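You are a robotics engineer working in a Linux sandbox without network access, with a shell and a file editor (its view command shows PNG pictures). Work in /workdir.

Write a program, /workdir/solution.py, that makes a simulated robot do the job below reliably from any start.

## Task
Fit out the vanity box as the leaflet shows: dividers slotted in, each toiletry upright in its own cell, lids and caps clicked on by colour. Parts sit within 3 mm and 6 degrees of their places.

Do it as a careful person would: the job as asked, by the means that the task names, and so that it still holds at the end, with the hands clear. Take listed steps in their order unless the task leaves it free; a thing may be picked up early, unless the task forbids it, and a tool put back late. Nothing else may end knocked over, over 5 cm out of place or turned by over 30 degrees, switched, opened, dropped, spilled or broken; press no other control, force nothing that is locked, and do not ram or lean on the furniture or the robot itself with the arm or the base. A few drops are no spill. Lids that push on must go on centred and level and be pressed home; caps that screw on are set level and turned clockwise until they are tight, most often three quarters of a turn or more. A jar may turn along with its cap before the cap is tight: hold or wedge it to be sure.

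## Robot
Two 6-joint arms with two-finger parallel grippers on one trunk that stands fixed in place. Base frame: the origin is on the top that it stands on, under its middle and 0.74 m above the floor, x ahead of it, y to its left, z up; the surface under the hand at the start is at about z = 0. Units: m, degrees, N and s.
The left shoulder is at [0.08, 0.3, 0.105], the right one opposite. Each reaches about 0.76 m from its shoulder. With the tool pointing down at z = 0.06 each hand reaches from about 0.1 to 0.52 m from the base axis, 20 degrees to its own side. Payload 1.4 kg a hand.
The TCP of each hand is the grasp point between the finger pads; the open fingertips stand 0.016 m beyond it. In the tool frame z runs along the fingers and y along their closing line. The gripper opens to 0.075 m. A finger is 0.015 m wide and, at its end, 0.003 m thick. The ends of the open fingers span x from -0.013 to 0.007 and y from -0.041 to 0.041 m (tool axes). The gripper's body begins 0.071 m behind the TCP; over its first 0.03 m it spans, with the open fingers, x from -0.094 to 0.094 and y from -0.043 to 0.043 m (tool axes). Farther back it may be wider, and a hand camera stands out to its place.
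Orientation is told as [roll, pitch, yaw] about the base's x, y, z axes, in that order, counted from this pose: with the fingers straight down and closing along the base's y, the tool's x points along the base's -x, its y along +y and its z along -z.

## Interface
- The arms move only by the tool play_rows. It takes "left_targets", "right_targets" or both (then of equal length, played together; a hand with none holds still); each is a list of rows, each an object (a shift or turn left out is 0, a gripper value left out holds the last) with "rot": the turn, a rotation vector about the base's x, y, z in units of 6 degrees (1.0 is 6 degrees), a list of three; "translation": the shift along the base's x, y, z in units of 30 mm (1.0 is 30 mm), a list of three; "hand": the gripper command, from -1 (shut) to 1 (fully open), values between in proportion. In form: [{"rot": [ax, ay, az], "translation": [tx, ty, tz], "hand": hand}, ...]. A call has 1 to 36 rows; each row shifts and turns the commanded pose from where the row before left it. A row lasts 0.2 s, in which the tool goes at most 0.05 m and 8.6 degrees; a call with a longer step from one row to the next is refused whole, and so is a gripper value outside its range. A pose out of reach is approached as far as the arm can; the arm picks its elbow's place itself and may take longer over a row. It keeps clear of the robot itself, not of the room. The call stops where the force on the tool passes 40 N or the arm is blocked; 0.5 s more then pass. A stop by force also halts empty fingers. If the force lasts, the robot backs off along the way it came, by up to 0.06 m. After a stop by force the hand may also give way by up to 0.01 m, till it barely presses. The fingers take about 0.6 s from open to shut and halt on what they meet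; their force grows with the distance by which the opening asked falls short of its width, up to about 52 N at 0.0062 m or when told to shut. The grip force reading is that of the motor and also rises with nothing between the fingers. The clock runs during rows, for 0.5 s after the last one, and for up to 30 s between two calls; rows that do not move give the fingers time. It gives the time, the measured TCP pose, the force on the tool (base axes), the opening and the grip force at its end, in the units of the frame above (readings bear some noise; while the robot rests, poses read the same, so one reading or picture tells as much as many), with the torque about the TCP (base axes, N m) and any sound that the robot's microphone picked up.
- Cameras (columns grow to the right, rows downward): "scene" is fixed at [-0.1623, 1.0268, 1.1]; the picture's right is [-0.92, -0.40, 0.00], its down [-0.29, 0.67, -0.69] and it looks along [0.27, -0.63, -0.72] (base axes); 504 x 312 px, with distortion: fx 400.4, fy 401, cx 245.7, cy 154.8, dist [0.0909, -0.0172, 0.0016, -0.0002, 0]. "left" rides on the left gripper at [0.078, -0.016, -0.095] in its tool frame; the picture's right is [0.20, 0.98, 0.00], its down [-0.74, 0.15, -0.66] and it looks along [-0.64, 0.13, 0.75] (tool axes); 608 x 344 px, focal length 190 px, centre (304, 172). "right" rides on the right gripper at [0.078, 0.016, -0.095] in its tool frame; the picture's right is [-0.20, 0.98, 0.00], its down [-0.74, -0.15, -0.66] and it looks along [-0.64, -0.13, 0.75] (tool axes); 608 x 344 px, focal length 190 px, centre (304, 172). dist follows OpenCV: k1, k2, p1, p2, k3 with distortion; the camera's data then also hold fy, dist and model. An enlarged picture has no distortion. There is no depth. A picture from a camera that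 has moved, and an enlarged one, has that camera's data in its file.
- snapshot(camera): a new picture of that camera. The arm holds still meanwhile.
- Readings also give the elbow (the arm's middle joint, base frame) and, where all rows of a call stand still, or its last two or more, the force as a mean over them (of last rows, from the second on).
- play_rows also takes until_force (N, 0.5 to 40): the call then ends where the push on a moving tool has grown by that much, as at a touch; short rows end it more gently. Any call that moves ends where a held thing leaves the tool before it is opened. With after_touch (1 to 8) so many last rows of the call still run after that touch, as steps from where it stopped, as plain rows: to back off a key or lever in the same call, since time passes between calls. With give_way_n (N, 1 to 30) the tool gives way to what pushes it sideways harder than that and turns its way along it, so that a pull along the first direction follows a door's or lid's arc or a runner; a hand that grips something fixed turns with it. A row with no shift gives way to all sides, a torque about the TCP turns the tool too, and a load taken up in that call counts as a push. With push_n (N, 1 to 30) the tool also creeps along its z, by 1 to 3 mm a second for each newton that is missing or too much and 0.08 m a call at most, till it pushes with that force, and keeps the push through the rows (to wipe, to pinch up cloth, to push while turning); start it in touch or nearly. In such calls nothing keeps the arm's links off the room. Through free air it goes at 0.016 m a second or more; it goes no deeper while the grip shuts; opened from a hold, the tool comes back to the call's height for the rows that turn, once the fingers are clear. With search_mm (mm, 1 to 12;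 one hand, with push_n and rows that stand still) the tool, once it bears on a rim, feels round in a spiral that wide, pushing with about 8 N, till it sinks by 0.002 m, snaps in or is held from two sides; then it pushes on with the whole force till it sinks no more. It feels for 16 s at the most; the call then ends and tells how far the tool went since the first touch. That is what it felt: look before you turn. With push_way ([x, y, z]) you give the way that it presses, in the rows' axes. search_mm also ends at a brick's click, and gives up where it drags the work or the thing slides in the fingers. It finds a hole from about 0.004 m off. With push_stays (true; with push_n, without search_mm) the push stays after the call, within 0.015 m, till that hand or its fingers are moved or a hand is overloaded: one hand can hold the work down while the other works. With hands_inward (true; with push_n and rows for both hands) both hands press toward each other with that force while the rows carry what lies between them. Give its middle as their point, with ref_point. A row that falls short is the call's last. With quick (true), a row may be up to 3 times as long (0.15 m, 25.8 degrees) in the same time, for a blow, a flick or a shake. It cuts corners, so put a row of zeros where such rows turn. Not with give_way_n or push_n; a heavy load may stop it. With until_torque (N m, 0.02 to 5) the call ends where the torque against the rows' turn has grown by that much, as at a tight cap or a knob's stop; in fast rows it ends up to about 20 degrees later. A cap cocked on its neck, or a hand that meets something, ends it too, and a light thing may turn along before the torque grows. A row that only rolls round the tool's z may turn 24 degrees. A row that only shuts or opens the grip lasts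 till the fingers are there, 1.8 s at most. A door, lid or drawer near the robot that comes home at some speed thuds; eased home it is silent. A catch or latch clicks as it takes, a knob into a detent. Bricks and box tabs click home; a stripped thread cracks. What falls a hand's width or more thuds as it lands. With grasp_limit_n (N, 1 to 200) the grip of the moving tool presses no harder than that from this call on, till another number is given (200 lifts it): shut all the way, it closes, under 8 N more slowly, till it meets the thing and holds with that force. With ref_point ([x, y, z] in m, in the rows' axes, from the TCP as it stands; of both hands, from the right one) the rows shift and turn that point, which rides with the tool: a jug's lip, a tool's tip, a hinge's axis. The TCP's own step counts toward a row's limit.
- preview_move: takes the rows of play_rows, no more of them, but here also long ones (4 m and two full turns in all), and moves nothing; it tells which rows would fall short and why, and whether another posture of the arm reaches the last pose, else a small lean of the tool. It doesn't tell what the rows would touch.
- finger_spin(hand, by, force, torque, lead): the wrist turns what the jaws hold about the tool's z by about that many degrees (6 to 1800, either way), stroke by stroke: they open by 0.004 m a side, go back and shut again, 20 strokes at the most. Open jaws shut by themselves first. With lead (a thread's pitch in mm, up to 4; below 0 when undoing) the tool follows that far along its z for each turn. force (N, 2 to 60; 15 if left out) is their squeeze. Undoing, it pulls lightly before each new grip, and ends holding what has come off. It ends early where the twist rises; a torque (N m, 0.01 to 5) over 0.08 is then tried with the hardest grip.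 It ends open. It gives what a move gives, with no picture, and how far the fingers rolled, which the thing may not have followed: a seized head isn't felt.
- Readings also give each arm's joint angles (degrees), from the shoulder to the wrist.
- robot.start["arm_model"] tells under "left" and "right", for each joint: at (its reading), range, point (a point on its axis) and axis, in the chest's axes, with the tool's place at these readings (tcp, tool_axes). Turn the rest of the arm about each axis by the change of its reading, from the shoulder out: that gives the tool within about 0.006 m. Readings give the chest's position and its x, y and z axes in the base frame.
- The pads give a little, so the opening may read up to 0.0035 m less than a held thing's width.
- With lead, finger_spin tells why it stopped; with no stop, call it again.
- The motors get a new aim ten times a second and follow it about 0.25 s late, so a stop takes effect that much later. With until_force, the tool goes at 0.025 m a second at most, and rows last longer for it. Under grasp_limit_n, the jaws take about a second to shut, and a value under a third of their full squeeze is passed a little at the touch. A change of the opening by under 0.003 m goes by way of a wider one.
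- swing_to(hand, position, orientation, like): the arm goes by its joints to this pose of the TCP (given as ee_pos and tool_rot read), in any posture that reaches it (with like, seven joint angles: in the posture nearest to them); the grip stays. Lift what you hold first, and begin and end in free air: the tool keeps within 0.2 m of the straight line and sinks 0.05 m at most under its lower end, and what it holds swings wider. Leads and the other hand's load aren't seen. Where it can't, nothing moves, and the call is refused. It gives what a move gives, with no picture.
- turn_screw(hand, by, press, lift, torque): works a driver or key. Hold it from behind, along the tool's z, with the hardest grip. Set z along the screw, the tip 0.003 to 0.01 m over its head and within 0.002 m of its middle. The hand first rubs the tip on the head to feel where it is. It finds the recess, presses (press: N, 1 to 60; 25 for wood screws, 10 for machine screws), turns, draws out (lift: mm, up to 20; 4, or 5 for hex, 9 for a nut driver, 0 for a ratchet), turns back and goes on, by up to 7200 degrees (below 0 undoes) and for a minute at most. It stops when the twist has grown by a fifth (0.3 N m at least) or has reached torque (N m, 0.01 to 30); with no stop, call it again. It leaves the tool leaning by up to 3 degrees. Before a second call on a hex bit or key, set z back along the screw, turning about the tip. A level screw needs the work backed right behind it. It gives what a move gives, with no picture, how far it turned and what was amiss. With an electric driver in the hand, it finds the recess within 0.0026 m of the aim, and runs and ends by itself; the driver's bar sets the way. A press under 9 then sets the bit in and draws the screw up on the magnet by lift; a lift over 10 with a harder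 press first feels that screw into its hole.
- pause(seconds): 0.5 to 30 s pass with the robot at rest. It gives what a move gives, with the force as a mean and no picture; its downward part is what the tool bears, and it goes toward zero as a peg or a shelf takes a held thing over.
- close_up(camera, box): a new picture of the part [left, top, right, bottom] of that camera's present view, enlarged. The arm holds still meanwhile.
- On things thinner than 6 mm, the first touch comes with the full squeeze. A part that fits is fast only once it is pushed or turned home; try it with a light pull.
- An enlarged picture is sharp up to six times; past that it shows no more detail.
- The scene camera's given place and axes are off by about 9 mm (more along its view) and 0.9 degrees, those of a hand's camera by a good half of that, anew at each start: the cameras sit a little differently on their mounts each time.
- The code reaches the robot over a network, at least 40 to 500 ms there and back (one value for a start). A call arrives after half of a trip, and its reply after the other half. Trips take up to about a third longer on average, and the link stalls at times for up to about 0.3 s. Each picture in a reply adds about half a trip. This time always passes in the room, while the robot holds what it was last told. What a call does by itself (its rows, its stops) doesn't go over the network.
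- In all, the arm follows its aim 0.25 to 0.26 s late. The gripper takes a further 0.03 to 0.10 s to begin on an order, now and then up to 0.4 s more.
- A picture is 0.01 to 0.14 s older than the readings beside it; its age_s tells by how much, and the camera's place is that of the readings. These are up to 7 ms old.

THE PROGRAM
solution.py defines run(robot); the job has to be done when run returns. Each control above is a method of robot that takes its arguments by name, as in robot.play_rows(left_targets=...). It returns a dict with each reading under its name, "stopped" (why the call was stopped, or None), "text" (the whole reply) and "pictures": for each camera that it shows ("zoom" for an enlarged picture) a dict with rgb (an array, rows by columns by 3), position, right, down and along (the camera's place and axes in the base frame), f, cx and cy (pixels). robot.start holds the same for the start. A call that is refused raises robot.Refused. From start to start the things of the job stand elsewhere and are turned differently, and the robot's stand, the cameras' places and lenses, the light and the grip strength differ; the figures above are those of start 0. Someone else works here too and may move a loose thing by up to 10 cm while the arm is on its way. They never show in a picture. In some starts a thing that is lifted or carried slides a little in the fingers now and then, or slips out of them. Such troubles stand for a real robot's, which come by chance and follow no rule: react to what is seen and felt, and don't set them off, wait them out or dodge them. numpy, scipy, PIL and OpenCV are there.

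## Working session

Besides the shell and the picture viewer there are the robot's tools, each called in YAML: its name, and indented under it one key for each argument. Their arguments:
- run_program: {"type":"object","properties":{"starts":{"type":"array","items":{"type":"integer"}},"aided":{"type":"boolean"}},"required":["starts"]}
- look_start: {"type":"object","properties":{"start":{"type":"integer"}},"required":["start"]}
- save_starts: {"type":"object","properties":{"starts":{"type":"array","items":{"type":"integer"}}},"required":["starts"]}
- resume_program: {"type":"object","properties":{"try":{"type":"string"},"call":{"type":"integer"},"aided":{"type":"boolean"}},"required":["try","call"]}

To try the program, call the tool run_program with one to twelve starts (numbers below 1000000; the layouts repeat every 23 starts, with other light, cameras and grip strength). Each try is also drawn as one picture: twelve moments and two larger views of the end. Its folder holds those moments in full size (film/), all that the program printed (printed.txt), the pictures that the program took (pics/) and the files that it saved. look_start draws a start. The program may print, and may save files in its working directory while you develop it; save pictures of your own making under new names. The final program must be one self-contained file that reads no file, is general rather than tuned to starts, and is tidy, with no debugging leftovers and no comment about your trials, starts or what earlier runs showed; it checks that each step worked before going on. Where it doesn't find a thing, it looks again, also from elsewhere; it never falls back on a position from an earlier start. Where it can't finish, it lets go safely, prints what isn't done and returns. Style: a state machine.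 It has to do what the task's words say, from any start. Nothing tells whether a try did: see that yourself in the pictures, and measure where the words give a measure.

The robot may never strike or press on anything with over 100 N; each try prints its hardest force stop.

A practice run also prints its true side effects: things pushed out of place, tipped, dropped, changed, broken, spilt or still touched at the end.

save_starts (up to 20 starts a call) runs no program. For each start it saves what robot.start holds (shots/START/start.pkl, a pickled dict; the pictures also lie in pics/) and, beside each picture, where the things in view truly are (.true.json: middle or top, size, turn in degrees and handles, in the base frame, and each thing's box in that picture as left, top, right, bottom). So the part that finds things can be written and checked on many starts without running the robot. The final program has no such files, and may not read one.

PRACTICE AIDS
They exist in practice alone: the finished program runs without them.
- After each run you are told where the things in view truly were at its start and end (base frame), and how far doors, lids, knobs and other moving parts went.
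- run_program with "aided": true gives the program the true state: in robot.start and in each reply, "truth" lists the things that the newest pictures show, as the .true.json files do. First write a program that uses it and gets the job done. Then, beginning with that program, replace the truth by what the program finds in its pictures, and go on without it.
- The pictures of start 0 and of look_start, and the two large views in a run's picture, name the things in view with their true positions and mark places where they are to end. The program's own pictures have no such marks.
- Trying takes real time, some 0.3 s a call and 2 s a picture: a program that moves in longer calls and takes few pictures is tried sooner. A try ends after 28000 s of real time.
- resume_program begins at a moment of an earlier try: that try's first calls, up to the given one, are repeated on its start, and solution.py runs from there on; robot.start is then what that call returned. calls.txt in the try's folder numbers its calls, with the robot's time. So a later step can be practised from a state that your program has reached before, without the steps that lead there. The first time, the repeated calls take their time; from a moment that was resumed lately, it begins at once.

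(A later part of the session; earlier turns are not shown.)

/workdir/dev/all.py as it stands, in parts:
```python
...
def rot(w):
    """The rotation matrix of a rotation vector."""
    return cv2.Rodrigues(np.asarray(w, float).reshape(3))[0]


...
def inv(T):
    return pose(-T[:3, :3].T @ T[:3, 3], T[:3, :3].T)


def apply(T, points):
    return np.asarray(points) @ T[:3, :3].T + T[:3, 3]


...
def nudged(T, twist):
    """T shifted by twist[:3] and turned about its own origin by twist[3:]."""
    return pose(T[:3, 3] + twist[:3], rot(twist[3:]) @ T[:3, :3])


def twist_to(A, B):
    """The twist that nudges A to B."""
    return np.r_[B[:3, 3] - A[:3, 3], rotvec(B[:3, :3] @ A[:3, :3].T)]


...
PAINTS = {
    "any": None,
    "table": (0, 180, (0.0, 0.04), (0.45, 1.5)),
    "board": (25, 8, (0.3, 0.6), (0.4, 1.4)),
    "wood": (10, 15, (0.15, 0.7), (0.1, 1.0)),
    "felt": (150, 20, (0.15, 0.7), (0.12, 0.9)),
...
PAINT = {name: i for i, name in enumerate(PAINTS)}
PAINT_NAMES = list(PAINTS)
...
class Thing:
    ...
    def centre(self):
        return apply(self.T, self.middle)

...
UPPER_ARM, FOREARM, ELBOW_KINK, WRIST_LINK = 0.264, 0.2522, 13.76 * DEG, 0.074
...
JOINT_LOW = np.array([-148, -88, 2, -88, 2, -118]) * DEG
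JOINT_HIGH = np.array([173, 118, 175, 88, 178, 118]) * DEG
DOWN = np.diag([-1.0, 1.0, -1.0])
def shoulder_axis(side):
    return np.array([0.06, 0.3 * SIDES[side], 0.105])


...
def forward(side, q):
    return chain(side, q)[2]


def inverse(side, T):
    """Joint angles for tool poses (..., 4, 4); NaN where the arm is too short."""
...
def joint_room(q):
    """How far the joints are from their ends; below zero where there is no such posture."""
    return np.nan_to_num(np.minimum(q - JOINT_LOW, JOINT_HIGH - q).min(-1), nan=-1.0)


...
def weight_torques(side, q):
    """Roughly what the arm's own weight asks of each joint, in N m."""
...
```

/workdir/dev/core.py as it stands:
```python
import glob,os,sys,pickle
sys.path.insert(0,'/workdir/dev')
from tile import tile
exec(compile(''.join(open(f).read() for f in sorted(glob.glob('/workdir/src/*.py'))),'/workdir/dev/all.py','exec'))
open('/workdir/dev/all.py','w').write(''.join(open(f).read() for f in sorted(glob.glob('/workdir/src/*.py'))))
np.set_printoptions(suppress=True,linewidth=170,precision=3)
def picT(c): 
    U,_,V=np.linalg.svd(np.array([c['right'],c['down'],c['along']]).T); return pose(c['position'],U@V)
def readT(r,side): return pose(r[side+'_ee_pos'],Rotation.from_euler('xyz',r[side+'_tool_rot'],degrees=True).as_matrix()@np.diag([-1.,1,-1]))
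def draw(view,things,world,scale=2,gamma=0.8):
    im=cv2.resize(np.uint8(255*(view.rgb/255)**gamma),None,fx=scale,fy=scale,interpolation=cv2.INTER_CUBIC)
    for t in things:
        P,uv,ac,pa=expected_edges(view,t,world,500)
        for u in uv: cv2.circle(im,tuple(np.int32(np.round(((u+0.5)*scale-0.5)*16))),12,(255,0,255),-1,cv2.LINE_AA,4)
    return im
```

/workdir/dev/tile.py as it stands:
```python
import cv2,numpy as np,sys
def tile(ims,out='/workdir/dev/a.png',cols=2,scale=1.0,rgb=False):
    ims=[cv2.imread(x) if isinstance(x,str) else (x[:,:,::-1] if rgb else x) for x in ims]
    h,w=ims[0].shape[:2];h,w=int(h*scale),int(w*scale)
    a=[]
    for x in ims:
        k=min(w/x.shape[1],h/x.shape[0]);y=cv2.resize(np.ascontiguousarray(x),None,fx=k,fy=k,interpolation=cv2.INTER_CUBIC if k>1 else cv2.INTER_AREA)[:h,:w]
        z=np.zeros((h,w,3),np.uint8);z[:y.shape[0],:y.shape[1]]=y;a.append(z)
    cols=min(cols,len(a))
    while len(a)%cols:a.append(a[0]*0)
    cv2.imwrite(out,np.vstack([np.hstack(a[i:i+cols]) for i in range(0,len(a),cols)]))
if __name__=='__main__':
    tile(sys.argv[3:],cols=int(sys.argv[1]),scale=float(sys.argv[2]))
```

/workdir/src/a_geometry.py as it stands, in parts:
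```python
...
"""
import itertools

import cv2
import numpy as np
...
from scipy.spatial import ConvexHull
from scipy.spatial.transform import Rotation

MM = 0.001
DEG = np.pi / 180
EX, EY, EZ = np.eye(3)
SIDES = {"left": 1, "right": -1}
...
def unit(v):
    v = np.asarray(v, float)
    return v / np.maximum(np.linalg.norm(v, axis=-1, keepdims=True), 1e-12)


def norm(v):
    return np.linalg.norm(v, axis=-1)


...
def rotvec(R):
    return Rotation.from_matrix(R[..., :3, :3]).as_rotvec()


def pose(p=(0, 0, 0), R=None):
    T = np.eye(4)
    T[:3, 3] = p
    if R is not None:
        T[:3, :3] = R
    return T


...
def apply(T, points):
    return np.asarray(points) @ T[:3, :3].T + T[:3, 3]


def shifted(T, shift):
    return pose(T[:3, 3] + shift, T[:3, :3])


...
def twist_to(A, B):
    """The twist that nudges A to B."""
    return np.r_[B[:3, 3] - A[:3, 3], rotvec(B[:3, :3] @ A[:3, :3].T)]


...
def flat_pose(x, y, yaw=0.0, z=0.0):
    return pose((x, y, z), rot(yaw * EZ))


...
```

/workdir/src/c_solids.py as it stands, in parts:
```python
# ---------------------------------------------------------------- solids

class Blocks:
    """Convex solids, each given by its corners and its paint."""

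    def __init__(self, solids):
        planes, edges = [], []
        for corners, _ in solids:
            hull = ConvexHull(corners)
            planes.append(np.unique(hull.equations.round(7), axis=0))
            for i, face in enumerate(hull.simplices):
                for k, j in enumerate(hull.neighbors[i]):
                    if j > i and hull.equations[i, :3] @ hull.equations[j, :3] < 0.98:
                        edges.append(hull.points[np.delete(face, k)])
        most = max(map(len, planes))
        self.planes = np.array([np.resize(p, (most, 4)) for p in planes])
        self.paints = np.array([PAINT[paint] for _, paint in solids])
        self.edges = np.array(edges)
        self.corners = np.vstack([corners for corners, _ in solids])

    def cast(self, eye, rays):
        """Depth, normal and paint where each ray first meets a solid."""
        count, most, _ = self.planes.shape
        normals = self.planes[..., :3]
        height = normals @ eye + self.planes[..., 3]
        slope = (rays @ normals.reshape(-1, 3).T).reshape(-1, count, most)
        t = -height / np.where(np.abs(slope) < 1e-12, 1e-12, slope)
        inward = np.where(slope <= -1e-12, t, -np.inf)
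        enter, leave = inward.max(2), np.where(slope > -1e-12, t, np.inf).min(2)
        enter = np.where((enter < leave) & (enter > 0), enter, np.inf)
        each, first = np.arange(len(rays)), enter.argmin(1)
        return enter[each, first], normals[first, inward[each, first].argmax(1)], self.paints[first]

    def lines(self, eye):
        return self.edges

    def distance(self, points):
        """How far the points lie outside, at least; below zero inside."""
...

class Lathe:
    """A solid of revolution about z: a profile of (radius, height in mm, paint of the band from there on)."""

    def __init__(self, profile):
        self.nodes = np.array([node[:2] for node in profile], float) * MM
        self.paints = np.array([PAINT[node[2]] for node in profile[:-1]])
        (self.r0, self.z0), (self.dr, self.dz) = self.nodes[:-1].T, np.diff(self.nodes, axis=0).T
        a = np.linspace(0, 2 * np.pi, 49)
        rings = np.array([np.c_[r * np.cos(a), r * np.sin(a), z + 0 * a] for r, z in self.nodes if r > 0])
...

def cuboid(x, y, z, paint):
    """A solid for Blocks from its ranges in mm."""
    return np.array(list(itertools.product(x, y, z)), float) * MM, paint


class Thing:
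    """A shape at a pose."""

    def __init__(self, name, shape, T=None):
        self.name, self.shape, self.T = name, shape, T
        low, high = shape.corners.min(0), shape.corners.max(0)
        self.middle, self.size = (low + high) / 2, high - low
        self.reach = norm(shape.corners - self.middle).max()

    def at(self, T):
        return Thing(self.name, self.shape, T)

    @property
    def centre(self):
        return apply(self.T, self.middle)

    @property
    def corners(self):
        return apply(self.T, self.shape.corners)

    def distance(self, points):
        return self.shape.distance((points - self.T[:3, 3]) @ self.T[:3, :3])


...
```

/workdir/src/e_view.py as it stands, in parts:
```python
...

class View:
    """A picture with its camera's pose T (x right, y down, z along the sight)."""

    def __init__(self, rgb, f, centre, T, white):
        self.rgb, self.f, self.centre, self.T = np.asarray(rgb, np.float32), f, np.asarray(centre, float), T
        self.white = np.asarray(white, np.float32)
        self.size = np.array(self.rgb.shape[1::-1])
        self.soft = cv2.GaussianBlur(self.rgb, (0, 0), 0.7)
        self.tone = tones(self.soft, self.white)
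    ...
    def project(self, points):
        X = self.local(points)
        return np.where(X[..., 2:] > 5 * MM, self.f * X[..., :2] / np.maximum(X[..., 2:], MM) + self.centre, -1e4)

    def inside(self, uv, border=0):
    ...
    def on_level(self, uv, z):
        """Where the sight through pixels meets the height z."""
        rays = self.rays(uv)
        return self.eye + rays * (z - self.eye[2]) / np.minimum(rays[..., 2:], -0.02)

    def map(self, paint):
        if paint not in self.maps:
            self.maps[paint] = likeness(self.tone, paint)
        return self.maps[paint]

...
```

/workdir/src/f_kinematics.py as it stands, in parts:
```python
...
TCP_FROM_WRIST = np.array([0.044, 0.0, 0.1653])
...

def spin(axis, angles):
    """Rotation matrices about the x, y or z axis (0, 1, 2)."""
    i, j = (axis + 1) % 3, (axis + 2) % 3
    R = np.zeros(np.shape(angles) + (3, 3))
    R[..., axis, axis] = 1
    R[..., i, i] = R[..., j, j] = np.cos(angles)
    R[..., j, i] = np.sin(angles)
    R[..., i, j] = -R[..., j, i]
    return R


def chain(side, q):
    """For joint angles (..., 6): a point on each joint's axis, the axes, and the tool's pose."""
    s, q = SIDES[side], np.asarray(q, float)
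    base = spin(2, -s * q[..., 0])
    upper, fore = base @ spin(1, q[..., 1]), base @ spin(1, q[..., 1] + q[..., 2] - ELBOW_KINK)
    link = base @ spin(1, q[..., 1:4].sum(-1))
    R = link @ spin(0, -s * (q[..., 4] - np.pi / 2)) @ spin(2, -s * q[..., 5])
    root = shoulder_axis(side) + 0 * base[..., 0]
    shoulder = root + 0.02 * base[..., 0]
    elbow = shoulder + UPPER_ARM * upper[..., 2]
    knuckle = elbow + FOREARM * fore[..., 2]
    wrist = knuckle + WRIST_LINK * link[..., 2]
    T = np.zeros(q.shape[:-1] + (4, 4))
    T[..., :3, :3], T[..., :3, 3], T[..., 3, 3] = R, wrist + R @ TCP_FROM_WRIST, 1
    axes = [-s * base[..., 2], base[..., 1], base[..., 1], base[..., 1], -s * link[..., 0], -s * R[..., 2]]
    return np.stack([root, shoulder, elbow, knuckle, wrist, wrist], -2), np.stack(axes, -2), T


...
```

```bash
cd /workdir; python3 - <<'E'
s=open('src/c_solids.py').read()
i=s.index('class Blocks:');
head='''# ---------------------------------------------------------------- solids

class Shape:
    """What all solids share. Each has corners, and can cast rays, give its lines and tell distances."""

    @cached_property
    def bounds(self):
        return self.corners.min(0), self.corners.max(0)

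    @cached_property
    def reach(self):
        return norm(self.corners - np.mean(self.bounds, 0)).max()

    @cached_property
    def skin(self):
        """Points spread evenly over the surface, their normals and paints, and the area of each."""
        rng, middle, hits = np.random.default_rng(0), np.mean(self.bounds, 0), []
        for way in unit(rng.normal(size=(60, 3))):
            eye = middle + 30 * self.reach * way
            rays = unit(rng.uniform(*self.bounds, (60, 3)) - eye)
            depth, normal, paint = self.cast(eye, rays)
            hits.append(np.c_[eye + rays * np.minimum(depth, 99)[:, None], normal, paint][depth < 99])
        hits = np.vstack(hits)
        hits = hits[spread_out(hits[:, :3], 140 if self.reach < 0.06 else 260)]
        return hits[:, :3], hits[:, 3:6], hits[:, 6].astype(int), ConvexHull(self.corners).area / len(hits)


def spread_out(points, count):
    """The indices of so many of the points, each as far as can be from those before it."""
    chosen, gaps = [], np.full(len(points), np.inf)
    for _ in range(min(count, len(points))):
        chosen.append(gaps.argmax())
        gaps = np.minimum(gaps, norm(points - points[chosen[-1]]))
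    return np.array(chosen, int)


'''
s=head+s[i:].replace('class Blocks:','class Blocks(Shape):').replace('class Lathe:','class Lathe(Shape):')
s=s.replace('''def cuboid(''','''class Balls(Shape):
    """A chain of balls, for the links of an arm."""

    def __init__(self, centres, radii):
        self.centres, self.radii = centres, radii
        self.corners = np.vstack([centres - radii[:, None], centres + radii[:, None]])

    def cast(self, eye, rays):
        to = self.centres - eye
        along = rays @ to.T
        inside = self.radii ** 2 - (to * to).sum(1) + along ** 2
        depth = np.where((inside > 0) & (along > 0), along - np.sqrt(np.abs(inside)), np.inf).min(1)
        return depth, -rays, np.full(len(rays), PAINT["any"])

    def distance(self, points):
        return (cdist(points, self.centres) - self.radii).min(1)


def cuboid(''')
i=s.index('class Thing:');j=s.index('    def at(self')
s=s[:i]+'''class Thing:
    """A shape at a pose T, which is None while the thing is not found."""

    def __init__(self, name, shape, T=None, paint=None):
        self.name, self.shape, self.T, self.paint = name, shape, T, paint
        self.middle, self.reach = np.mean(shape.bounds, 0), shape.reach

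'''+s[j:].replace("return Thing(self.name, self.shape, T)","return Thing(self.name, self.shape, T, self.paint)")
open('src/c_solids.py','w').write(s)
s=open('src/a_geometry.py').read()
s=s.replace("import itertools\n","import itertools\nfrom functools import cached_property, lru_cache\n").replace("from scipy.spatial.transform","from scipy.spatial.distance import cdist\nfrom scipy.spatial.transform")
s=s.replace('''def pose(p=(0, 0, 0), R=None):
    T = np.eye(4)
    T[:3, 3] = p
    if R is not None:
        T[:3, :3] = R
    return T
''','''def spin(axis, angles):
    """Rotation matrices about the x, y or z axis (0, 1, 2)."""
    i, j = (axis + 1) % 3, (axis + 2) % 3
    R = np.zeros(np.shape(angles) + (3, 3))
    R[..., axis, axis] = 1
    R[..., i, i] = R[..., j, j] = np.cos(angles)
    R[..., j, i] = np.sin(angles)
    R[..., i, j] = -R[..., j, i]
    return R


def pose(p=(0, 0, 0), R=np.eye(3)):
    """A pose, or an array of poses, from places and rotation matrices."""
    T = np.zeros(np.broadcast_shapes(np.shape(p)[:-1], np.shape(R)[:-2]) + (4, 4))
    T[..., :3, :3], T[..., :3, 3], T[..., 3, 3] = R, p, 1
    return T
''')
s=s.replace('''    return np.asarray(points) @ T[:3, :3].T + T[:3, 3]
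''','''    """The points as carried by a pose, or by each of an array of poses."""
    place = T[..., :3, 3] if np.ndim(points) == 1 else T[..., None, :3, 3]
    return np.asarray(points) @ np.swapaxes(T[..., :3, :3], -1, -2) + place
''')
s=s.replace("return pose(T[:3, 3] + shift, T[:3, :3])","return pose(T[..., :3, 3] + shift, T[..., :3, :3])")
s=s.replace("    return np.r_[B[:3, 3] - A[:3, 3], rotvec(B[:3, :3] @ A[:3, :3].T)]","    return np.concatenate([B[..., :3, 3] - A[..., :3, 3], rotvec(B @ np.swapaxes(pose(R=A[..., :3, :3]), -1, -2))], -1)")
open('src/a_geometry.py','w').write(s)
s=open('src/f_kinematics.py').read()
i=s.index('def spin(');j=s.index('def chain(')
s=s[:i]+s[j:]
s=s.replace('''    T = np.zeros(q.shape[:-1] + (4, 4))
    T[..., :3, :3], T[..., :3, 3], T[..., 3, 3] = R, wrist + R @ TCP_FROM_WRIST, 1
''','''    T = pose(wrist + R @ TCP_FROM_WRIST, R)
''')
open('src/f_kinematics.py','w').write(s)
E
cat > src/d_shapes.py <<'E'
# ---------------------------------------------------------------- the box and its parts (mm; origin in the middle of the foot)

FLOOR, RIM = 9.0, 46.0
COLUMN, ROW = 63.0, 57.0


def box_shape():
    inner, wall, pitch, slot = (92, 83), (96, 87), (COLUMN, ROW), 7.7
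    solids = [cuboid((-wall[0], wall[0]), (-wall[1], wall[1]), (0, FLOOR - 0.1), "wood"),
              cuboid((-inner[0], inner[0]), (-inner[1], inner[1]), (1, FLOOR), "felt")]
    for s in (-1, 1):
        solids.append(cuboid((s * wall[0], s * 104), (-95, 95), (0, RIM), "wood"))
        solids.append(cuboid((-wall[0], wall[0]), (s * wall[1], s * 95), (0, RIM), "wood"))
        for axis in (0, 1):
            end, a, b = wall[1 - axis], (pitch[1 - axis] - slot) / 2, (pitch[1 - axis] + slot) / 2
            for span in ((-end, -b), (-a, a), (b, end)):
                ranges = [(s * inner[axis], s * wall[axis]), span]
                solids.append(cuboid(ranges[axis], ranges[1 - axis], (FLOOR - 0.1, RIM), "wood"))
    return Blocks(solids)


def divider_shape(length, pitch, notches_up):
    notched, whole = ((17, 34), (0, 17)) if notches_up else ((0, 17), (17, 34))
    end, a, b = length / 2, pitch / 2 - 3, pitch / 2 + 3
    return Blocks([cuboid((-end, end), (-2.5, 2.5), whole, "ply")]
                  + [cuboid(span, (-2.5, 2.5), notched, "ply") for span in ((-end, -b), (-a, a), (b, end))])


def turned_shape(*bands):
    """A Lathe from its outline, foot first, as (radius, height, paint from there on); both ends are bevelled."""
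    (foot, _, paint), (top, height, top_paint) = bands[0], bands[-1]
    return Lathe([(0, 0, paint), (foot - 1.5, 0, paint), (foot, 1.5, paint), *bands[1:-1],
                  (top, height - 1.3, bands[-2][2]), (top - 1.3, height, top_paint), (0, height, None)])


def bottle_shape(paint, height, collar, neck):
    shoulder, neck_foot = height - 24, height - 11
    return turned_shape((21.5, 0, paint), (21.5, 0.38 * shoulder, "label"), (21.5, 0.94 * shoulder, paint),
                        (21.5, shoulder, paint), (collar, neck_foot, paint), (neck, neck_foot, "white"),
                        (neck, height, "white"))


def pot_shape(paint, filling, radius):
    return Lathe([(0, 0, paint), (radius - 1.5, 0, paint), (radius, 1.5, paint), (radius, 12, "label"),
                  (radius, 43.5, paint), (radius, 46.5, paint), (radius - 3.6, 46.5, paint), (radius - 3.6, 53.7, paint),
                  (radius - 4.9, 55, paint), (radius - 6, 55, filling), (0, 55, None)])


def cover_shape(paint, radius, height, bore, depth):
    return Lathe([(0, depth, paint), (bore, depth, paint), (bore, 0, paint), (radius, 0, paint),
                  (radius, height - 1.5, paint), (radius - 1.5, height, paint), (0, height, None)])


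class Part(Thing):
    """A thing that goes into the box.

    kind is "divider", "round", "carton" or "cover"; home is its pose in the box's frame, or for a cover in that of
    its host; band is the range of heights (mm) at which the fingers can hold it.
    """

    def __init__(self, name, kind, shape, paint, home, band, host=None):
        super().__init__(name, shape, None, paint)
        self.kind, self.home, self.band, self.host = kind, home, band, host
        self.round = isinstance(shape, Lathe)
        self.size = shape.bounds[1] - shape.bounds[0]
        self.placed = False


def leaflet_parts():
    """The parts in the leaflet's order. The box's front is at its -y; columns and rows count from the middle cell."""
    def cell(column, row, yaw=0):
        return flat_pose(column * COLUMN * MM, row * ROW * MM, yaw * DEG, FLOOR * MM)

    def cover(name, host, shape, seat):
        return Part(name, "cover", shape, host.paint, pose(seat * MM * EZ), (0, shape.bounds[1][2] / MM), host)

    def carton(name, paint, height, column):
        shape = Blocks([cuboid((-25, 25), (-21.5, 21.5), (0, height), paint)])
        return Part(name, "carton", shape, paint, cell(column, 0), (10, height))

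    long, short = divider_shape(191, COLUMN, True), divider_shape(173, ROW, False)
    dividers = [Part("long divider", "divider", long, "ply", cell(0, s / 2), (14, 34)) for s in (1, -1)]
    dividers += [Part("short divider", "divider", short, "ply", cell(s / 2, 0, 90), (14, 34)) for s in (-1, 1)]
    rose = Part("rose water bottle", "round", bottle_shape("pink", 84, 12, 8), "pink", cell(-1, 1), (15, 60))
    oil = Part("hair oil bottle", "round", bottle_shape("green", 94, 13, 9.5), "green", cell(0, 1), (15, 70))
    talc = Part("talc tin", "round", turned_shape((22.5, 0, "yellow"), (22.5, 86, "yellow"), (16.3, 94, "yellow"),
                                                  (14, 94, "steel"), (14, 102, "steel")), "yellow", cell(1, 1), (20, 86))
    caps = [cover("hair oil cap", oil, cover_shape("green", 13.3, 19, 10.5, 13), 83),
            cover("rose water cap", rose, cover_shape("pink", 11.8, 19, 9, 13), 73)]
    tub = Part("cotton bud tub", "round", turned_shape((22, 0, "white"), (22, 69.5, "white"), (23, 69.5, "white"),
                                                       (23, 79, "white")), "white", cell(-1, 0), (15, 68))
    cartons = [carton("sandal soap carton", "orange", 66, 0), carton("henna carton", "purple", 76, 1)]
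    pots, lids = [], []
    for column, name, paint, filling, radius in ((-1, "cold cream", "blue", "white", 23.5), (0, "balm", "red", "balm", 21.5),
                                                 (1, "face clay", "black", "clay", 22.5)):
        pots.append(Part(name + " pot", "round", pot_shape(paint, filling, radius), paint, cell(column, -1), (12, 46.5)))
        lids.append(cover(name + " lid", pots[-1], cover_shape(paint, radius, 13, radius - 3, 9), 46.5))
    return dividers + [rose, oil, talc] + caps + [tub] + cartons + pots + lids


# ---------------------------------------------------------------- the robot's own shape (mm, in the tool's frame)

# A finger, level by level: z, its far and near edge in x, its inner and outer face in y from the pad.
FINGER_LEVELS = np.array([(16, -4.1, 7, 0, 2.6), (3, -15, 7.4, 0, 4.7), (-12, -27.2, 7.5, 0.6, 7.2),
                          (-35, -47.6, 8.4, 1.9, 15.8), (-50, -71.3, 6.3, 4.1, 24.4), (-61, -94, 5.6, 3, 26.2)])
FINGERS = {s: Blocks([(np.array([(x, s * y, z) for z, far, near, *ys in pair for x in (far, near) for y in ys]) * MM, "black")
                      for pair in zip(FINGER_LEVELS, FINGER_LEVELS[1:])]) for s in (-1, 1)}
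SLIDES = {s: Blocks([cuboid((-44, 7), (s * 26, -s * 42), (-68, -59), "any")]) for s in (-1, 1)}
PALM = Blocks([cuboid((-85, 9), (-44, 44), (-83, -62), "any"), cuboid((-72, -14), (-30, 30), (-190, -83), "any")])
WIDEST = 0.075


def hand_things(side, T, width):
    """The fingers, then the rest of the hand that its own camera sees."""
    jaws = {s: T @ pose(s * width / 2 * EY) for s in (-1, 1)}
    return ([Thing("finger", FINGERS[s], jaws[s]) for s in (-1, 1)]
            + [Thing("slide", SLIDES[SIDES[side]], jaws[SIDES[side]]), Thing("palm", PALM, T)])


@lru_cache(maxsize=None)
def hand_balls(side, width_mm):
    """Centres and radii of balls that cover the hand; on the fingers they are mere points."""
    balls = []
    for z in (16, 12, 8, 4, 0, -4, -8, -12, -17, -22, -28, -35, -42, -50, -56, -61, -68):
        far, near, inner, outer = (np.interp(-z, -FINGER_LEVELS[:, 0], FINGER_LEVELS[:, k]) for k in range(1, 5))
        section = [(x, outer) for x in np.linspace(far, near, int((near - far) / (6 - z / 8)) + 2)]
        section += [(x, inner) for x in np.linspace(far, near, 3)]
        balls += [(x, s * (width_mm / 2 + y), z, 0) for x, y in section for s in (-1, 1)]
    balls += [(x, y, -70, 14) for x in np.linspace(-76, -4, 5) for y in np.linspace(-32, 32, 5)]
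    balls += [(-44, 0, z, 32) for z in (-105, -135, -165)]
    balls += [(x, -SIDES[side] * 9, -116, 12) for x in (0, 20, 40, 60)] + [(86, -SIDES[side] * 18, -104, 20)]
    balls = np.array(balls) * MM
    return balls[:, :3], balls[:, 3]
E
cat >> src/f_kinematics.py <<'E'


LINK_RADII = np.array([42] + [36] * 5 + [42, 36] + [30] * 4 + [38, 36, 34, 34]) * MM


def link_balls(side, q):
    """Centres (..., 16, 3) of balls of LINK_RADII that cover the arm from the shoulder to the wrist."""
    points, axes, _ = chain(side, q)
    shoulder, elbow, knuckle, wrist = (points[..., k, :] for k in (1, 2, 3, 4))
    bend = elbow + 0.06 * unit(np.cross(knuckle - elbow, axes[..., 2, :]))
    outward = SIDES[side] * axes[..., 4, :]
    balls = [shoulder + (elbow - shoulder) * k / 6 for k in range(7)] + [bend + (knuckle - bend) * k / 5 for k in range(6)]
    return np.stack(balls + [wrist, wrist + 0.04 * outward, wrist + 0.07 * outward], -2)
E
python3 - <<'E'
import sys;sys.path.insert(0,'/workdir/dev')
from core import *
import time;t=time.time()
P=leaflet_parts();print([ (p.name,len(p.shape.skin[0])) for p in P][::4],time.time()-t,len(hand_balls('left',50)[0]))
print(link_balls('left',np.array([0,25,74,81,90,0])*DEG))
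E
```

```text
[('long divider', 260), ('rose water bottle', 140), ('rose water cap', 140), ('cold cream pot', 140), ('balm lid', 140)] 0.3733232021331787 355
[[0.08  0.3   0.105]
 [0.099 0.3   0.145]
 [0.117 0.3   0.185]
 [0.136 0.3   0.225]
 [0.154 0.3   0.265]
 [0.173 0.3   0.304]
 [0.192 0.3   0.344]
 [0.187 0.3   0.404]
 [0.238 0.3   0.396]
 [0.289 0.3   0.389]
 [0.34  0.3   0.381]
 [0.392 0.3   0.373]
 [0.443 0.3   0.365]
 [0.443 0.3   0.291]
 [0.483 0.3   0.291]
 [0.513 0.3   0.291]]
```

```bash
cd /workdir; cat > src/g_arm.py <<'E'
# ---------------------------------------------------------------- the arms

class Trouble(Exception):
    """A step did not go as planned."""


class Link:
    """The connection to the robot: its latest readings, and the pose that each hand was last told."""

    def __init__(self, robot):
        self.robot, self.reading = robot, dict(robot.start)
        self.aims = {side: self.measured(side) for side in SIDES}

    def measured(self, side):
        R = Rotation.from_euler("xyz", self.reading[side + "_tool_rot"], degrees=True).as_matrix()
        return pose(self.reading[side + "_ee_pos"], R @ DOWN)

    def call(self, control, **arguments):
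        reply = getattr(self.robot, control)(**arguments)
        self.reading.update(reply)
        if reply["stopped"] or "now the measured one" in reply["text"]:
            self.aims = {side: self.measured(side) for side in SIDES}
        return reply


def camera_pose(picture):
    axes = np.array([picture["right"], picture["down"], picture["along"]]).T
    return pose(picture["position"], Rotation.from_matrix(axes).as_matrix())


FRICTION = np.array([0.28, 0.62, 0.58, 0.53, 0.46, 0.4]) * DEG
PRESLIDE = 0.1 * DEG

# What calibration finds for an arm: the joints' offsets, their give per N m, and the twists of its foot and camera.
OFFSET, GIVE, FOOT, MOUNT = (slice(k, k + 6) for k in range(0, 24, 6))
USUAL_ERRORS = np.r_[np.zeros(6), np.array([0, 0.05, 0.2, 0.3, 1, 0]) * DEG, np.zeros(12)]
ERROR_SPREAD = np.r_[[2.5 * DEG] * 6, np.array([0.01, 0.06, 0.12, 0.3, 0.7, 0.01]) * DEG,
                     [6 * MM] * 3, 0.8 * DEG, 0.8 * DEG, 0.01 * DEG, [5 * MM] * 3, [0.5 * DEG] * 3]


class Arm:
    """One arm. Postures are true joint angles; the motors' readings differ from them by the calibrated errors."""

    def __init__(self, link, side):
        self.link, self.side = link, side
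        picture = link.reading["pictures"][side]
        self.given_mount = inv(link.measured(side)) @ camera_pose(picture)
        self.focal, self.centre = picture["f"], np.array([picture["cx"], picture["cy"]]) - 0.5
        self.size = np.array(picture["rgb"].shape[1::-1])
        self.errors, self.fix, self.white = USUAL_ERRORS.copy(), np.eye(4), np.full(3, 140.0)
        self.held, self.grip = None, None

    # -- where it is

    def slack(self, motors, errors):
        return errors[OFFSET] + errors[GIVE] * weight_torques(self.side, motors)

    def foot(self, errors):
        stand = pose(shoulder_axis(self.side))
        return nudged(stand, errors[FOOT]) @ inv(stand)

    def camera_for(self, motors, errors):
        hand = self.foot(errors) @ forward(self.side, motors + self.slack(motors, errors))
        return hand @ nudged(self.given_mount, errors[MOUNT])

    @property
    def base(self):
        return self.fix @ self.foot(self.errors)

    @property
    def mount(self):
        return nudged(self.given_mount, self.errors[MOUNT])

    @property
    def motors(self):
        return inverse(self.side, self.link.measured(self.side))

    @property
    def posture(self):
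        return self.motors + self.slack(self.motors, self.errors)

    @property
    def hand(self):
        return self.hand_at(self.posture)

    @property
    def width(self):
        return self.link.reading[self.side + "_width"]

    def hand_at(self, q):
        return self.base @ forward(self.side, q)

    def posture_for(self, T):
        return inverse(self.side, inv(self.base) @ T)

    def motors_for(self, q):
        return q - self.slack(q - self.slack(q, self.errors), self.errors)

    def room(self, q):
        """How far postures are from the ends of the joints, and from a stretched elbow."""
        motors = q - self.errors[OFFSET]
        return np.minimum(joint_room(motors), np.nan_to_num(motors[..., 2] - ELBOW_KINK - 12 * DEG, nan=-1.0))

    def body(self):
        """The arm as an obstacle."""
        centres, radii = hand_balls(self.side, round(self.width / MM))
        centres = np.vstack([apply(self.base, link_balls(self.side, self.posture)), apply(self.hand, centres[radii > 0])])
        return [Thing("arm", Balls(centres, np.r_[LINK_RADII, radii[radii > 0]]), np.eye(4))] + self.hand_things()[:2]

    def hand_things(self):
        return hand_things(self.side, self.hand, self.width)

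    # -- moving

    def send(self, aims, opening=None, **options):
        """Plays poses, as the motors see them, and returns why the robot stopped (None if it did not)."""
        for first in range(0, len(aims), 36):
            batch = np.array(aims[first:first + 36])
            steps = twist_to(np.array([self.link.aims[self.side], *batch[:-1]]), batch)
            rows = [{"translation": (step[:3] / 0.03).tolist(), "rot": (step[3:] / (6 * DEG)).tolist()} for step in steps]
            if opening is not None:
                rows[0]["hand"] = float(np.clip(2 * opening / WIDEST - 1, -1, 1))
            self.link.aims[self.side] = batch[-1]
            stopped = self.link.call("play_rows", **{self.side + "_targets": rows}, **options)["stopped"]
            if self.held:
                self.held.T = self.hand @ self.grip
            if stopped:
                return stopped
        return None

    @property
    def lead(self):
        """How far each joint's aim is ahead of it."""
        return inverse(self.side, self.link.aims[self.side]) - self.motors

    def led(self, postures, insist=False):
        """Aims that draw the joints through the postures against their friction."""
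        aims, at, lead = [], self.motors, self.lead
        for motors in self.motors_for(np.array(postures)):
            way = np.sign(motors - at)
            needed = way * np.maximum(FRICTION, way * lead if insist else 0)
            lead = needed + (lead - needed) * np.exp(-np.abs(motors - at) / PRESLIDE)
            aims.append(np.clip(motors + lead, JOINT_LOW, JOINT_HIGH))
            at = motors
        return list(forward(self.side, np.array(aims)))

    def paced(self, postures, speeds):
        """One posture a row along a path; speeds are the shares of full speed between its postures."""
        postures = np.array(postures)
        steps = twist_to(forward(self.side, postures[:-1]), forward(self.side, postures[1:]))
        rows = np.max([norm(steps[:, :3]) / 0.04, norm(steps[:, 3:]) / (6.5 * DEG),
                       np.abs(np.diff(postures, axis=0)).max(1) / (8 * DEG)], 0) / speeds
        marks = np.r_[0, np.cumsum(rows + 1e-9)]
        pace = np.r_[0.4, 0.75, np.ones(max(0, int(np.ceil(marks[-1] - 2.2)))), 0.7, 0.35] if marks[-1] > 1 else np.ones(1)
        times = np.cumsum(pace) / pace.sum() * marks[-1]
        return np.array([np.interp(times, marks, joint) for joint in postures.T]).T

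    def follow(self, postures, speeds=1.0, **options):
        """Goes along a path that begins where the arm is, and returns why the robot stopped, if it did."""
        aims = self.led(self.paced([self.posture, *postures], speeds))
        return self.send(aims + aims[-1:], **options)

    def line_to(self, T):
        """Postures along the straight line to a pose."""
        start = self.hand
        twist = twist_to(start, T)
        count = int(max(norm(twist[:3]) / (8 * MM), norm(twist[3:]) / (3 * DEG))) + 1
        postures = self.posture_for(np.array([nudged(start, twist * k / count) for k in range(1, count + 1)]))
        if self.room(postures).min() < -0.5 * DEG:
            raise Trouble("a pose is out of reach")
        return postures

    def glide(self, T, speed=0.4, **options):
        """Moves straight to a pose through free air."""
        stopped = self.follow(self.line_to(T), speed, **options)
        if stopped:
            raise Trouble(stopped)

    def miss(self, T, points):
        """How far the worst of some points, given in the tool's frame, is from where the pose T would put it."""
        return norm(apply(self.hand, points) - apply(T, points)).max()

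    def settle(self, T, points, tolerance=0.5 * MM, tries=7):
        """Works the joints toward a pose nearby until the points are within the tolerance."""
        for _ in range(tries):
            if self.miss(T, points) < tolerance:
                return
            if self.miss(T, points) > 10 * MM:
                self.glide(T)
            else:
                stopped = self.send(self.led(self.line_to(T)[-1:], insist=True))
                if stopped:
                    raise Trouble(stopped)

    def open_to(self, width, **options):
        self.send([self.link.aims[self.side]], opening=width, **options)

    # -- seeing

    def look(self, points=None):
        """A picture from the hand's camera, enlarged round the points if there are any."""
        T, box = self.hand @ self.mount, None
        if points is not None:
            uv = np.clip(project(apply(inv(T), points), self.focal, self.centre), 0, self.size)
            half = min(0.5, max(0.125, ((np.ptp(uv, axis=0) / 2 + 12) / self.size).max())) * self.size
            middle = np.clip((uv.min(0) + uv.max(0)) / 2, half, self.size - half)
            if half[0] < 0.45 * self.size[0]:
                box = [int(x) for x in np.r_[middle - half, middle + half]]
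        if box:
            picture = self.link.call("close_up", camera=self.side, box=box)["pictures"]["zoom"]
        else:
            picture = self.link.call("snapshot", camera=self.side)["pictures"][self.side]
        return View(picture["rgb"], picture["f"], (picture["cx"] - 0.5, picture["cy"] - 0.5), self.hand @ self.mount, self.white)
E
python3 - <<'E'
s=open('/workdir/src/e_view.py').read()
s=s.replace('''class View:''','''def project(X, f, centre):
    """The pixels of points in a camera's frame; far outside the picture for those behind it."""
    return np.where(X[..., 2:] > 5 * MM, f * X[..., :2] / np.maximum(X[..., 2:], MM) + centre, -1e4)


class View:''',1)
s=s.replace('''        X = self.local(points)
        return np.where(X[..., 2:] > 5 * MM, self.f * X[..., :2] / np.maximum(X[..., 2:], MM) + self.centre, -1e4)
''','''        return project(self.local(points), self.f, self.centre)
''')
open('/workdir/src/e_view.py','w').write(s)
E
cat > src/h_search.py <<'E'
# ---------------------------------------------------------------- finding things by their colours

class Evidence:
    """What a view says about where a thing may be, given the things that may hide it."""

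    def __init__(self, view, hiders):
        self.view = view
        w, h = view.size // 4
        grid = np.stack(np.meshgrid(np.arange(w), np.arange(h)), -1).reshape(-1, 2) * 4 + 1.5
        self.rays = view.rays(grid)
        self.depth = np.full((h, w), 9.0, np.float32)
        self.hide(hiders)

    def hide(self, things):
        depth = np.minimum(cast(things, self.view.eye, self.rays)[1], 9).reshape(self.depth.shape)
        self.depth = np.minimum(self.depth, depth.astype(np.float32))

    def pixels(self, uv):
        uv = np.clip(uv + 0.5, 0, self.view.size // 4 * 4 - 1).astype(int)
        return uv[..., 1], uv[..., 0]

    def weigh(self, thing, poses):
        """For each pose: the area that speaks for it less the area that speaks against it, and the area in sight.

        A thing should show its own paints and stand out against its surroundings.
        """
        view, (points, normals, paints, area) = self.view, thing.shape.skin
        local = (inv(view.T) @ poses).astype(np.float32)
        X = apply(local, points.astype(np.float32))
        distance = np.sqrt(np.einsum("...i,...i", X, X))
        facing = -np.einsum("...i,...i", X, apply(pose(R=local[:, :3, :3]).astype(np.float32), normals.astype(np.float32)))
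        uv = project(X, view.f, view.centre.astype(np.float32))
        v, u = self.pixels(uv)
        shown = area * np.maximum(facing, 0) / distance
        weight = shown * (view.inside(uv) & (self.depth[v // 4, u // 4] > distance - 6 * MM))
        like = np.full(weight.shape, 0.5, np.float32)
        for paint in np.unique(paints):
            if PAINTS[PAINT_NAMES[paint]]:
                like[:, paints == paint] = view.map(PAINT_NAMES[paint])[v[:, paints == paint], u[:, paints == paint]]
        weight = weight * np.array([bool(PAINTS[name]) for name in PAINT_NAMES])[paints]
        ways = np.c_[np.cos(np.arange(10) * 36 * DEG), np.sin(np.arange(10) * 36 * DEG)].astype(np.float32)
        ring = np.take_along_axis(uv, (uv @ ways.T).argmax(1)[..., None], 1)
        ring = ring + ways * (2 + 5 * MM * view.f / distance.mean(1))[:, None, None]
        v, u = self.pixels(np.concatenate([ring, (ring + np.roll(ring, 1, 1)) / 2], 1))
        around = view.map(thing.paint)[v, u] * (self.depth[v // 4, u // 4] > distance.mean(1, keepdims=True) + thing.reach)
        seen = weight.sum(1)
        return (weight * (2 * like - 1)).sum(1) - 0.8 * around.mean(1) * seen, seen

    def patches(self, paint, least, height):
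        """Where the patches of a paint that have at least some area lie, if they are at that height."""
        view = self.view
        free = cv2.resize(self.depth, tuple(view.size), interpolation=cv2.INTER_NEAREST) > 8
        mask = cv2.morphologyEx(np.uint8((view.map(paint) > 0.5) & free), cv2.MORPH_OPEN, np.ones((2, 2)))
        _, _, stats, centres = cv2.connectedComponentsWithStats(mask)
        places = view.on_level(centres[1:], height)
        scale = view.local(places)[:, 2] ** 3 / norm(places - view.eye) / view.f ** 2
        return places[(stats[1:, 4] * scale > least) & (stats[1:, 4] > 8)]


def weigh(evidence, thing, poses):
    """The sums of Evidence.weigh over several views."""
    return np.sum([each.weigh(thing, poses) for each in evidence], 0)


def grounded(thing, centres, R, ground):
    """Poses with the middle over the centres and the lowest corner at the height of the ground."""
    T = pose(np.c_[centres[:, :2], ground], R)
    T[:, :2, 3] -= (R @ thing.middle)[:, :2]
    T[:, 2, 3] -= (thing.shape.corners @ R[:, 2].T).min(0)
    return T


def search(evidence, thing, place, spread, rng, rests=(np.eye(3),), leaning=0.0, ground=(0.0, 0.0), count=500):
    """The best poses of a thing near a place, one for each way of resting, by drawing poses and keeping the good ones.

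    Each comes with its weight and its area in sight, best first. leaning adds a family of poses at any slant.
    """
    found = []
    for rest in list(rests) + [None] * bool(leaning):
        scale = np.array([spread, spread, np.pi, (ground[1] - ground[0]) / 2, 0.0 if rest is not None else 0.6])
        drawn = rng.normal([place[0], place[1], 0, np.mean(ground), 0 if rest is not None else 0.8], scale, (count, 5))
        for shrink in (0.4, 0.2, 0.1, 0.05):
            drawn[:, 3] = np.clip(drawn[:, 3], *ground)
            R = spin(2, drawn[:, 2]) @ (spin(0, drawn[:, 4]) if rest is None else rest)
            poses = grounded(thing, drawn, R, drawn[:, 3])
            weight, seen = weigh(evidence, thing, poses)
            order = np.argsort(-weight)
            best = (weight[order[0]] * (leaning if rest is None else 1), seen[order[0]], poses[order[0]])
            elite = drawn[order[:12]]
            step = np.minimum(scale, [0.03, 0.03, 0.9, 0.01, 0.6]) * shrink * [1, 1, 1, 3, 1.5]
            drawn = np.vstack([elite, np.repeat(elite, 10, 0) + rng.normal(0, step, (120, 5))])
        found.append(best)
    return sorted(found, key=lambda each: -each[0])
E
cat > src/i_paths.py <<'E'
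# ---------------------------------------------------------------- clearance, paths and places to look from

FAR = 0.05


def segment_distance(points, a, b):
    along = np.clip(np.sum((points - a) * (b - a), -1) / np.sum((b - a) ** 2, -1), 0, 1)
    return norm(points - a - along[..., None] * (b - a))


def gaps(centres, radii, obstacles):
    """For sets of balls (sets, balls, 3): how far each set stays from the obstacles, up to FAR."""
    least = np.full(len(centres), FAR)
    flat, sizes = centres.reshape(-1, 3), np.tile(radii, len(centres))
    if not len(flat):
        return least
    low, high = flat.min(0) - radii.max() - FAR, flat.max(0) + radii.max() + FAR
    for thing in obstacles:
        corners = thing.corners
        bottom, top = corners.min(0), corners.max(0)
        if (bottom < high).all() and (top > low).all():
            near = np.flatnonzero(flat[:, 2] - sizes < top[2] + FAR / 2)
            near = near[(np.abs(flat[near] - (bottom + top) / 2) - sizes[near, None] < (top - bottom + FAR) / 2).all(1)]
            if len(near):
                np.minimum.at(least, near // len(radii), thing.distance(flat[near]) - sizes[near])
    return least


def clearance(arm, postures, obstacles, width, thinning=1):
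    """How far the arm stays from the obstacles, the table and itself in each posture, up to FAR.

    The links and the bulk of the hand count as larger than they are, the fingers do not.
    """
    centres, radii = hand_balls(arm.side, round(width / MM))
    keep = (radii > 0) | (np.arange(len(radii)) // 2 % thinning == 0)
    hand = apply(arm.hand_at(postures), centres[keep])
    links = apply(arm.base, link_balls(arm.side, postures))
    balls, sizes = np.concatenate([hand, links[:, 3:]], 1), np.r_[radii[keep], LINK_RADII[3:] + 4 * MM]
    own = (segment_distance(hand[:, ::4], links[:, :1], links[:, 6:7]) - radii[keep][::4]).min(1) - 0.04
    camera = segment_distance(hand[:, -1], links[:, 7], links[:, 12]) - 0.045
    return np.min([gaps(balls, sizes, obstacles), (balls[..., 2] - sizes).min(1), own, camera], 0)


def load_clearance(thing, poses, obstacles):
    """How far a thing stays from the obstacles and the table at each pose."""
    points = apply(poses, np.vstack([thing.shape.skin[0][:110], thing.shape.corners[::1 + len(thing.shape.corners) // 50]]))
    return np.minimum(gaps(points, np.zeros(points.shape[1]), obstacles), points[..., 2].min(1))


def rise(arm, q, height):
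    """Postures that take the hand straight up from q, leaning it outward only as far as the arm needs that."""
    T, postures = arm.hand_at(q), [q]
    wrist = apply(T, -TCP_FROM_WRIST) - shoulder_axis(arm.side)
    axis, lean = unit(np.cross(wrist, EZ)), 0.0
    for up in np.arange(0.01, height + 1e-6, 0.01):
        leans = lean + np.arange(0, 9, 1.0) * DEG
        options = arm.posture_for(pose(T[:3, 3] + up * EZ, np.array([rot(axis * a) for a in leans]) @ T[:3, :3]))
        good = np.flatnonzero(arm.room(options) > min(2 * DEG, arm.room(q)))
        if not len(good):
            break
        lean = leans[good[0]]
        postures.append(options[good[0]])
    return np.array(postures)


def between(a, b):
    count = int(np.abs(b - a).max() / (3 * DEG)) + 1
    return a + (b - a) * np.arange(1, count + 1)[:, None] / count


def plan_path(arm, goal, obstacles, width, rng):
    """Postures and speeds that take the arm to the goal: up, across in the clear, and down."""
    def free(postures):
        least = clearance(arm, postures, obstacles, width, 3)
        if arm.held:
            least = np.minimum(least, load_clearance(arm.held, arm.hand_at(postures) @ arm.grip, obstacles))
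        return least

    def ways_up(q):
        postures = rise(arm, q, 0.18)
        room = free(postures)
        hemmed = np.flatnonzero(room < min(room[0] - 2 * MM, 6 * MM))
        top = hemmed[0] if len(hemmed) else len(postures)
        clear = np.flatnonzero(room[:top] >= min(WANTED_GAP, room[:top].max()))
        return [postures[:k + 1] for k in sorted({min(clear[0] + more, clear[-1]) for more in (0, 4, 9, 18)})]

    def tucked(q):
        return np.r_[q[0], TUCKED[1:4], q[4:]]

    ups, downs = ways_up(arm.posture), ways_up(goal)
    tries = sorted(([up, [], down] for up in ups for down in downs), key=lambda way: len(way[0]) + len(way[2]))
    for up, down in ((ups[0], downs[0]), (ups[-1], downs[-1])):
        a, b = up[-1], down[-1]
        tries += [[up, vias, down] for vias in ([tucked((a + b) / 2)], [tucked(a), tucked(b)], [tucked(a)], [tucked(b)])]
    for k in range(80):
        up, down = ups[rng.integers(len(ups))], downs[rng.integers(len(downs))]
        ends = [up[-1], down[-1]] if k % 2 else [(up[-1] + down[-1]) / 2]
        vias = [q + (tucked(q) - q) * rng.uniform() + rng.normal(0, [0.2, 0.2, 0.3, 0.4, 0.3, 0.5]) for q in ends]
        if arm.room(np.array(vias)).min() > 3 * DEG:
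            tries.append([up, vias, down])
    best = None
    for up, vias, down in tries:
        keys = [up[-1], *vias, down[-1]]
        across = np.vstack([up[-1:]] + [between(a, b) for a, b in zip(keys, keys[1:])])
        room = free(across)
        gone = np.r_[0, np.cumsum(norm(np.diff(arm.hand_at(across)[:, :3, 3], axis=0)))]
        wanted = np.minimum(WANTED_GAP, np.minimum(room[0] + 0.15 * gone, room[-1] + 0.15 * (gone[-1] - gone)) - MM)
        lack = (wanted - room).max()
        if best is None or lack < best[0]:
            best = lack, up, across, down
        if lack <= 0:
            break
    lack, up, across, down = best
    if lack > 0.6 * WANTED_GAP:
        raise Trouble("no clear way")
    speeds = np.r_[[0.45] * (len(up) - 1), [1.0 if lack <= 0 else 0.5] * (len(across) - 1), [0.45] * (len(down) - 1)]
    return np.vstack([up[1:], across[1:], down[-2::-1] if len(down) > 1 else down[:0]]), speeds


WANTED_GAP = 22 * MM
TUCKED = np.array([0, -45, 120, 55, 90, 0]) * DEG


def viewpoint(arm, points, obstacles, rng, distance=0.25, elevation=55, unlike=(), hiders=None):
    """A posture from which the hand's camera sees the points; unlike lists postures to differ from."""
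    count, target = 5000, points.mean(0)
    rising = np.clip(rng.normal(elevation, 14, count), 12, 88) * DEG
    bearing = rng.uniform(-np.pi, np.pi, count)
    away = distance * np.exp(rng.normal(0, 0.25, count))
    sight = spin(2, bearing) @ spin(1, np.pi / 2 + rising) @ spin(2, rng.uniform(-np.pi, np.pi, count))
    R = sight @ spin(0, -rng.uniform(12, 32, count) * DEG) @ spin(1, rng.normal(0, 14, count) * DEG)
    cameras = pose(target - away[:, None] * sight[..., 2], R)
    postures = arm.posture_for(cameras @ inv(arm.mount))
    good = arm.room(postures) > 5 * DEG
    postures, cameras = postures[good], cameras[good]
    X = np.einsum("nkj,nji->nki", points - cameras[:, None, :3, 3], cameras[:, :3, :3])
    framed = (np.abs(project(X, arm.focal, 0)) < arm.size / 2 - 8).all(-1)
    cost = (3 * (1 - framed.mean(1)) + np.abs(np.log(away[good] / distance)) + np.abs(rising[good] / DEG - elevation) / 40
            + 0.12 * norm(postures - arm.posture))
    if len(unlike):
        cost -= np.minimum(cdist(postures, np.array(unlike)).min(1), 1.5)
    order = np.argsort(cost)[:240]
    room = clearance(arm, postures[order], obstacles, arm.width, 4)
    if arm.held:
        room = np.minimum(room, load_clearance(arm.held, arm.hand_at(postures[order]) @ arm.grip, obstacles))
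    order = order[room > WANTED_GAP][:30]
    if not len(order):
        raise Trouble("no place to look from")
    for k in order:
        eye, hand = cameras[k, :3, 3], cameras[k] @ inv(arm.mount)
        depth = cast((obstacles if hiders is None else hiders) + hand_things(arm.side, hand, arm.width), eye, unit(points - eye))[1]
        cost[k] += 3 * np.mean(framed[k] & (depth < norm(points - eye) - 8 * MM))
    return postures[order[cost[order].argmin()]]
E
cat > dev/recorder.py <<'E'


# ---- development only
import pickle, time, traceback
class Recorder:
    def __init__(s, robot):
        s.robot, s.start, s.Refused, s.log = robot, robot.start, robot.Refused, []
    def __getattr__(s, name):
        def call(**k):
            t = time.time()
            try:
                r = getattr(s.robot, name)(**k)
            except s.Refused as e:
                s.log.append((name, k, str(e), 0)); print('REFUSED', name, e); raise
            s.log.append((name, k, r, time.time() - t))
            if r['stopped']: print(f'   [{len(s.log)}] stopped:', r['stopped'][:150])
            return r
        return call
    def dump(s, **more):
        def small(r):
            if isinstance(r, str): return r
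            return {**r, 'pictures': {n: {**p, 'rgb': cv2.imencode('.png', np.ascontiguousarray(p['rgb']))[1]} for n, p in (r.get('pictures') or {}).items()}}
        pickle.dump(dict(start=small(s.start), log=[(n, k, small(r), t) for n, k, r, t in s.log], **more), open('log.pkl', 'wb'))
_run = run
def run(robot):
    global REC, NOTES
    REC = Recorder(robot); NOTES = []; t = time.time(); c = time.process_time()
    try:
        _run(REC)
    except Exception:
        print(traceback.format_exc()[-1200:])
    finally:
        print(f'calls {len(REC.log)} pics {sum(n in ("snapshot", "close_up") for n, *_ in REC.log)} real {time.time() - t:.0f} cpu {time.process_time() - c:.0f}')
        REC.dump(notes=NOTES)
E
cat >> dev/core.py <<'E'
def load(path):
    """A recorded run: pictures decoded."""
    if not os.path.exists(path): path=sorted(glob.glob(f'/workdir/runs/{path}*'))[-1]
    D=pickle.load(open(path+'/log.pkl','rb'))
    for r in [D['start']]+[e[2] for e in D['log']]:
        if not isinstance(r,str):
            for p in r['pictures'].values(): p['rgb']=cv2.imdecode(p['rgb'],1)
    return D
class Replay:
    """Answers the program's calls from a recorded run."""
    class Refused(Exception): pass
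    class End(BaseException): pass
    def __init__(s,D,upto=None): s.start,s.log,s.i,s.upto=D['start'],D['log'],0,upto or len(D['log'])
    def __getattr__(s,name):
        def call(**k):
            if s.i>=s.upto or s.log[s.i][0]!=name: raise s.End(f'{s.i} {name}')
            r=s.log[s.i][2];s.i+=1
            if isinstance(r,str): raise s.Refused(r)
            return r
        return call
U6=np.r_[[1e3]*3,[1/DEG]*3]
def truth(s):
    import json
    T={}
    for c in ['scene','left','right']:
        for t in json.load(open(f'/workdir/shots/{s%23}/pics/000_{c}.true.json'))['things']: T[(t['name'],tuple(t['centre']))]=t
    return list(T.values())
E
```

```text
(no output)
```

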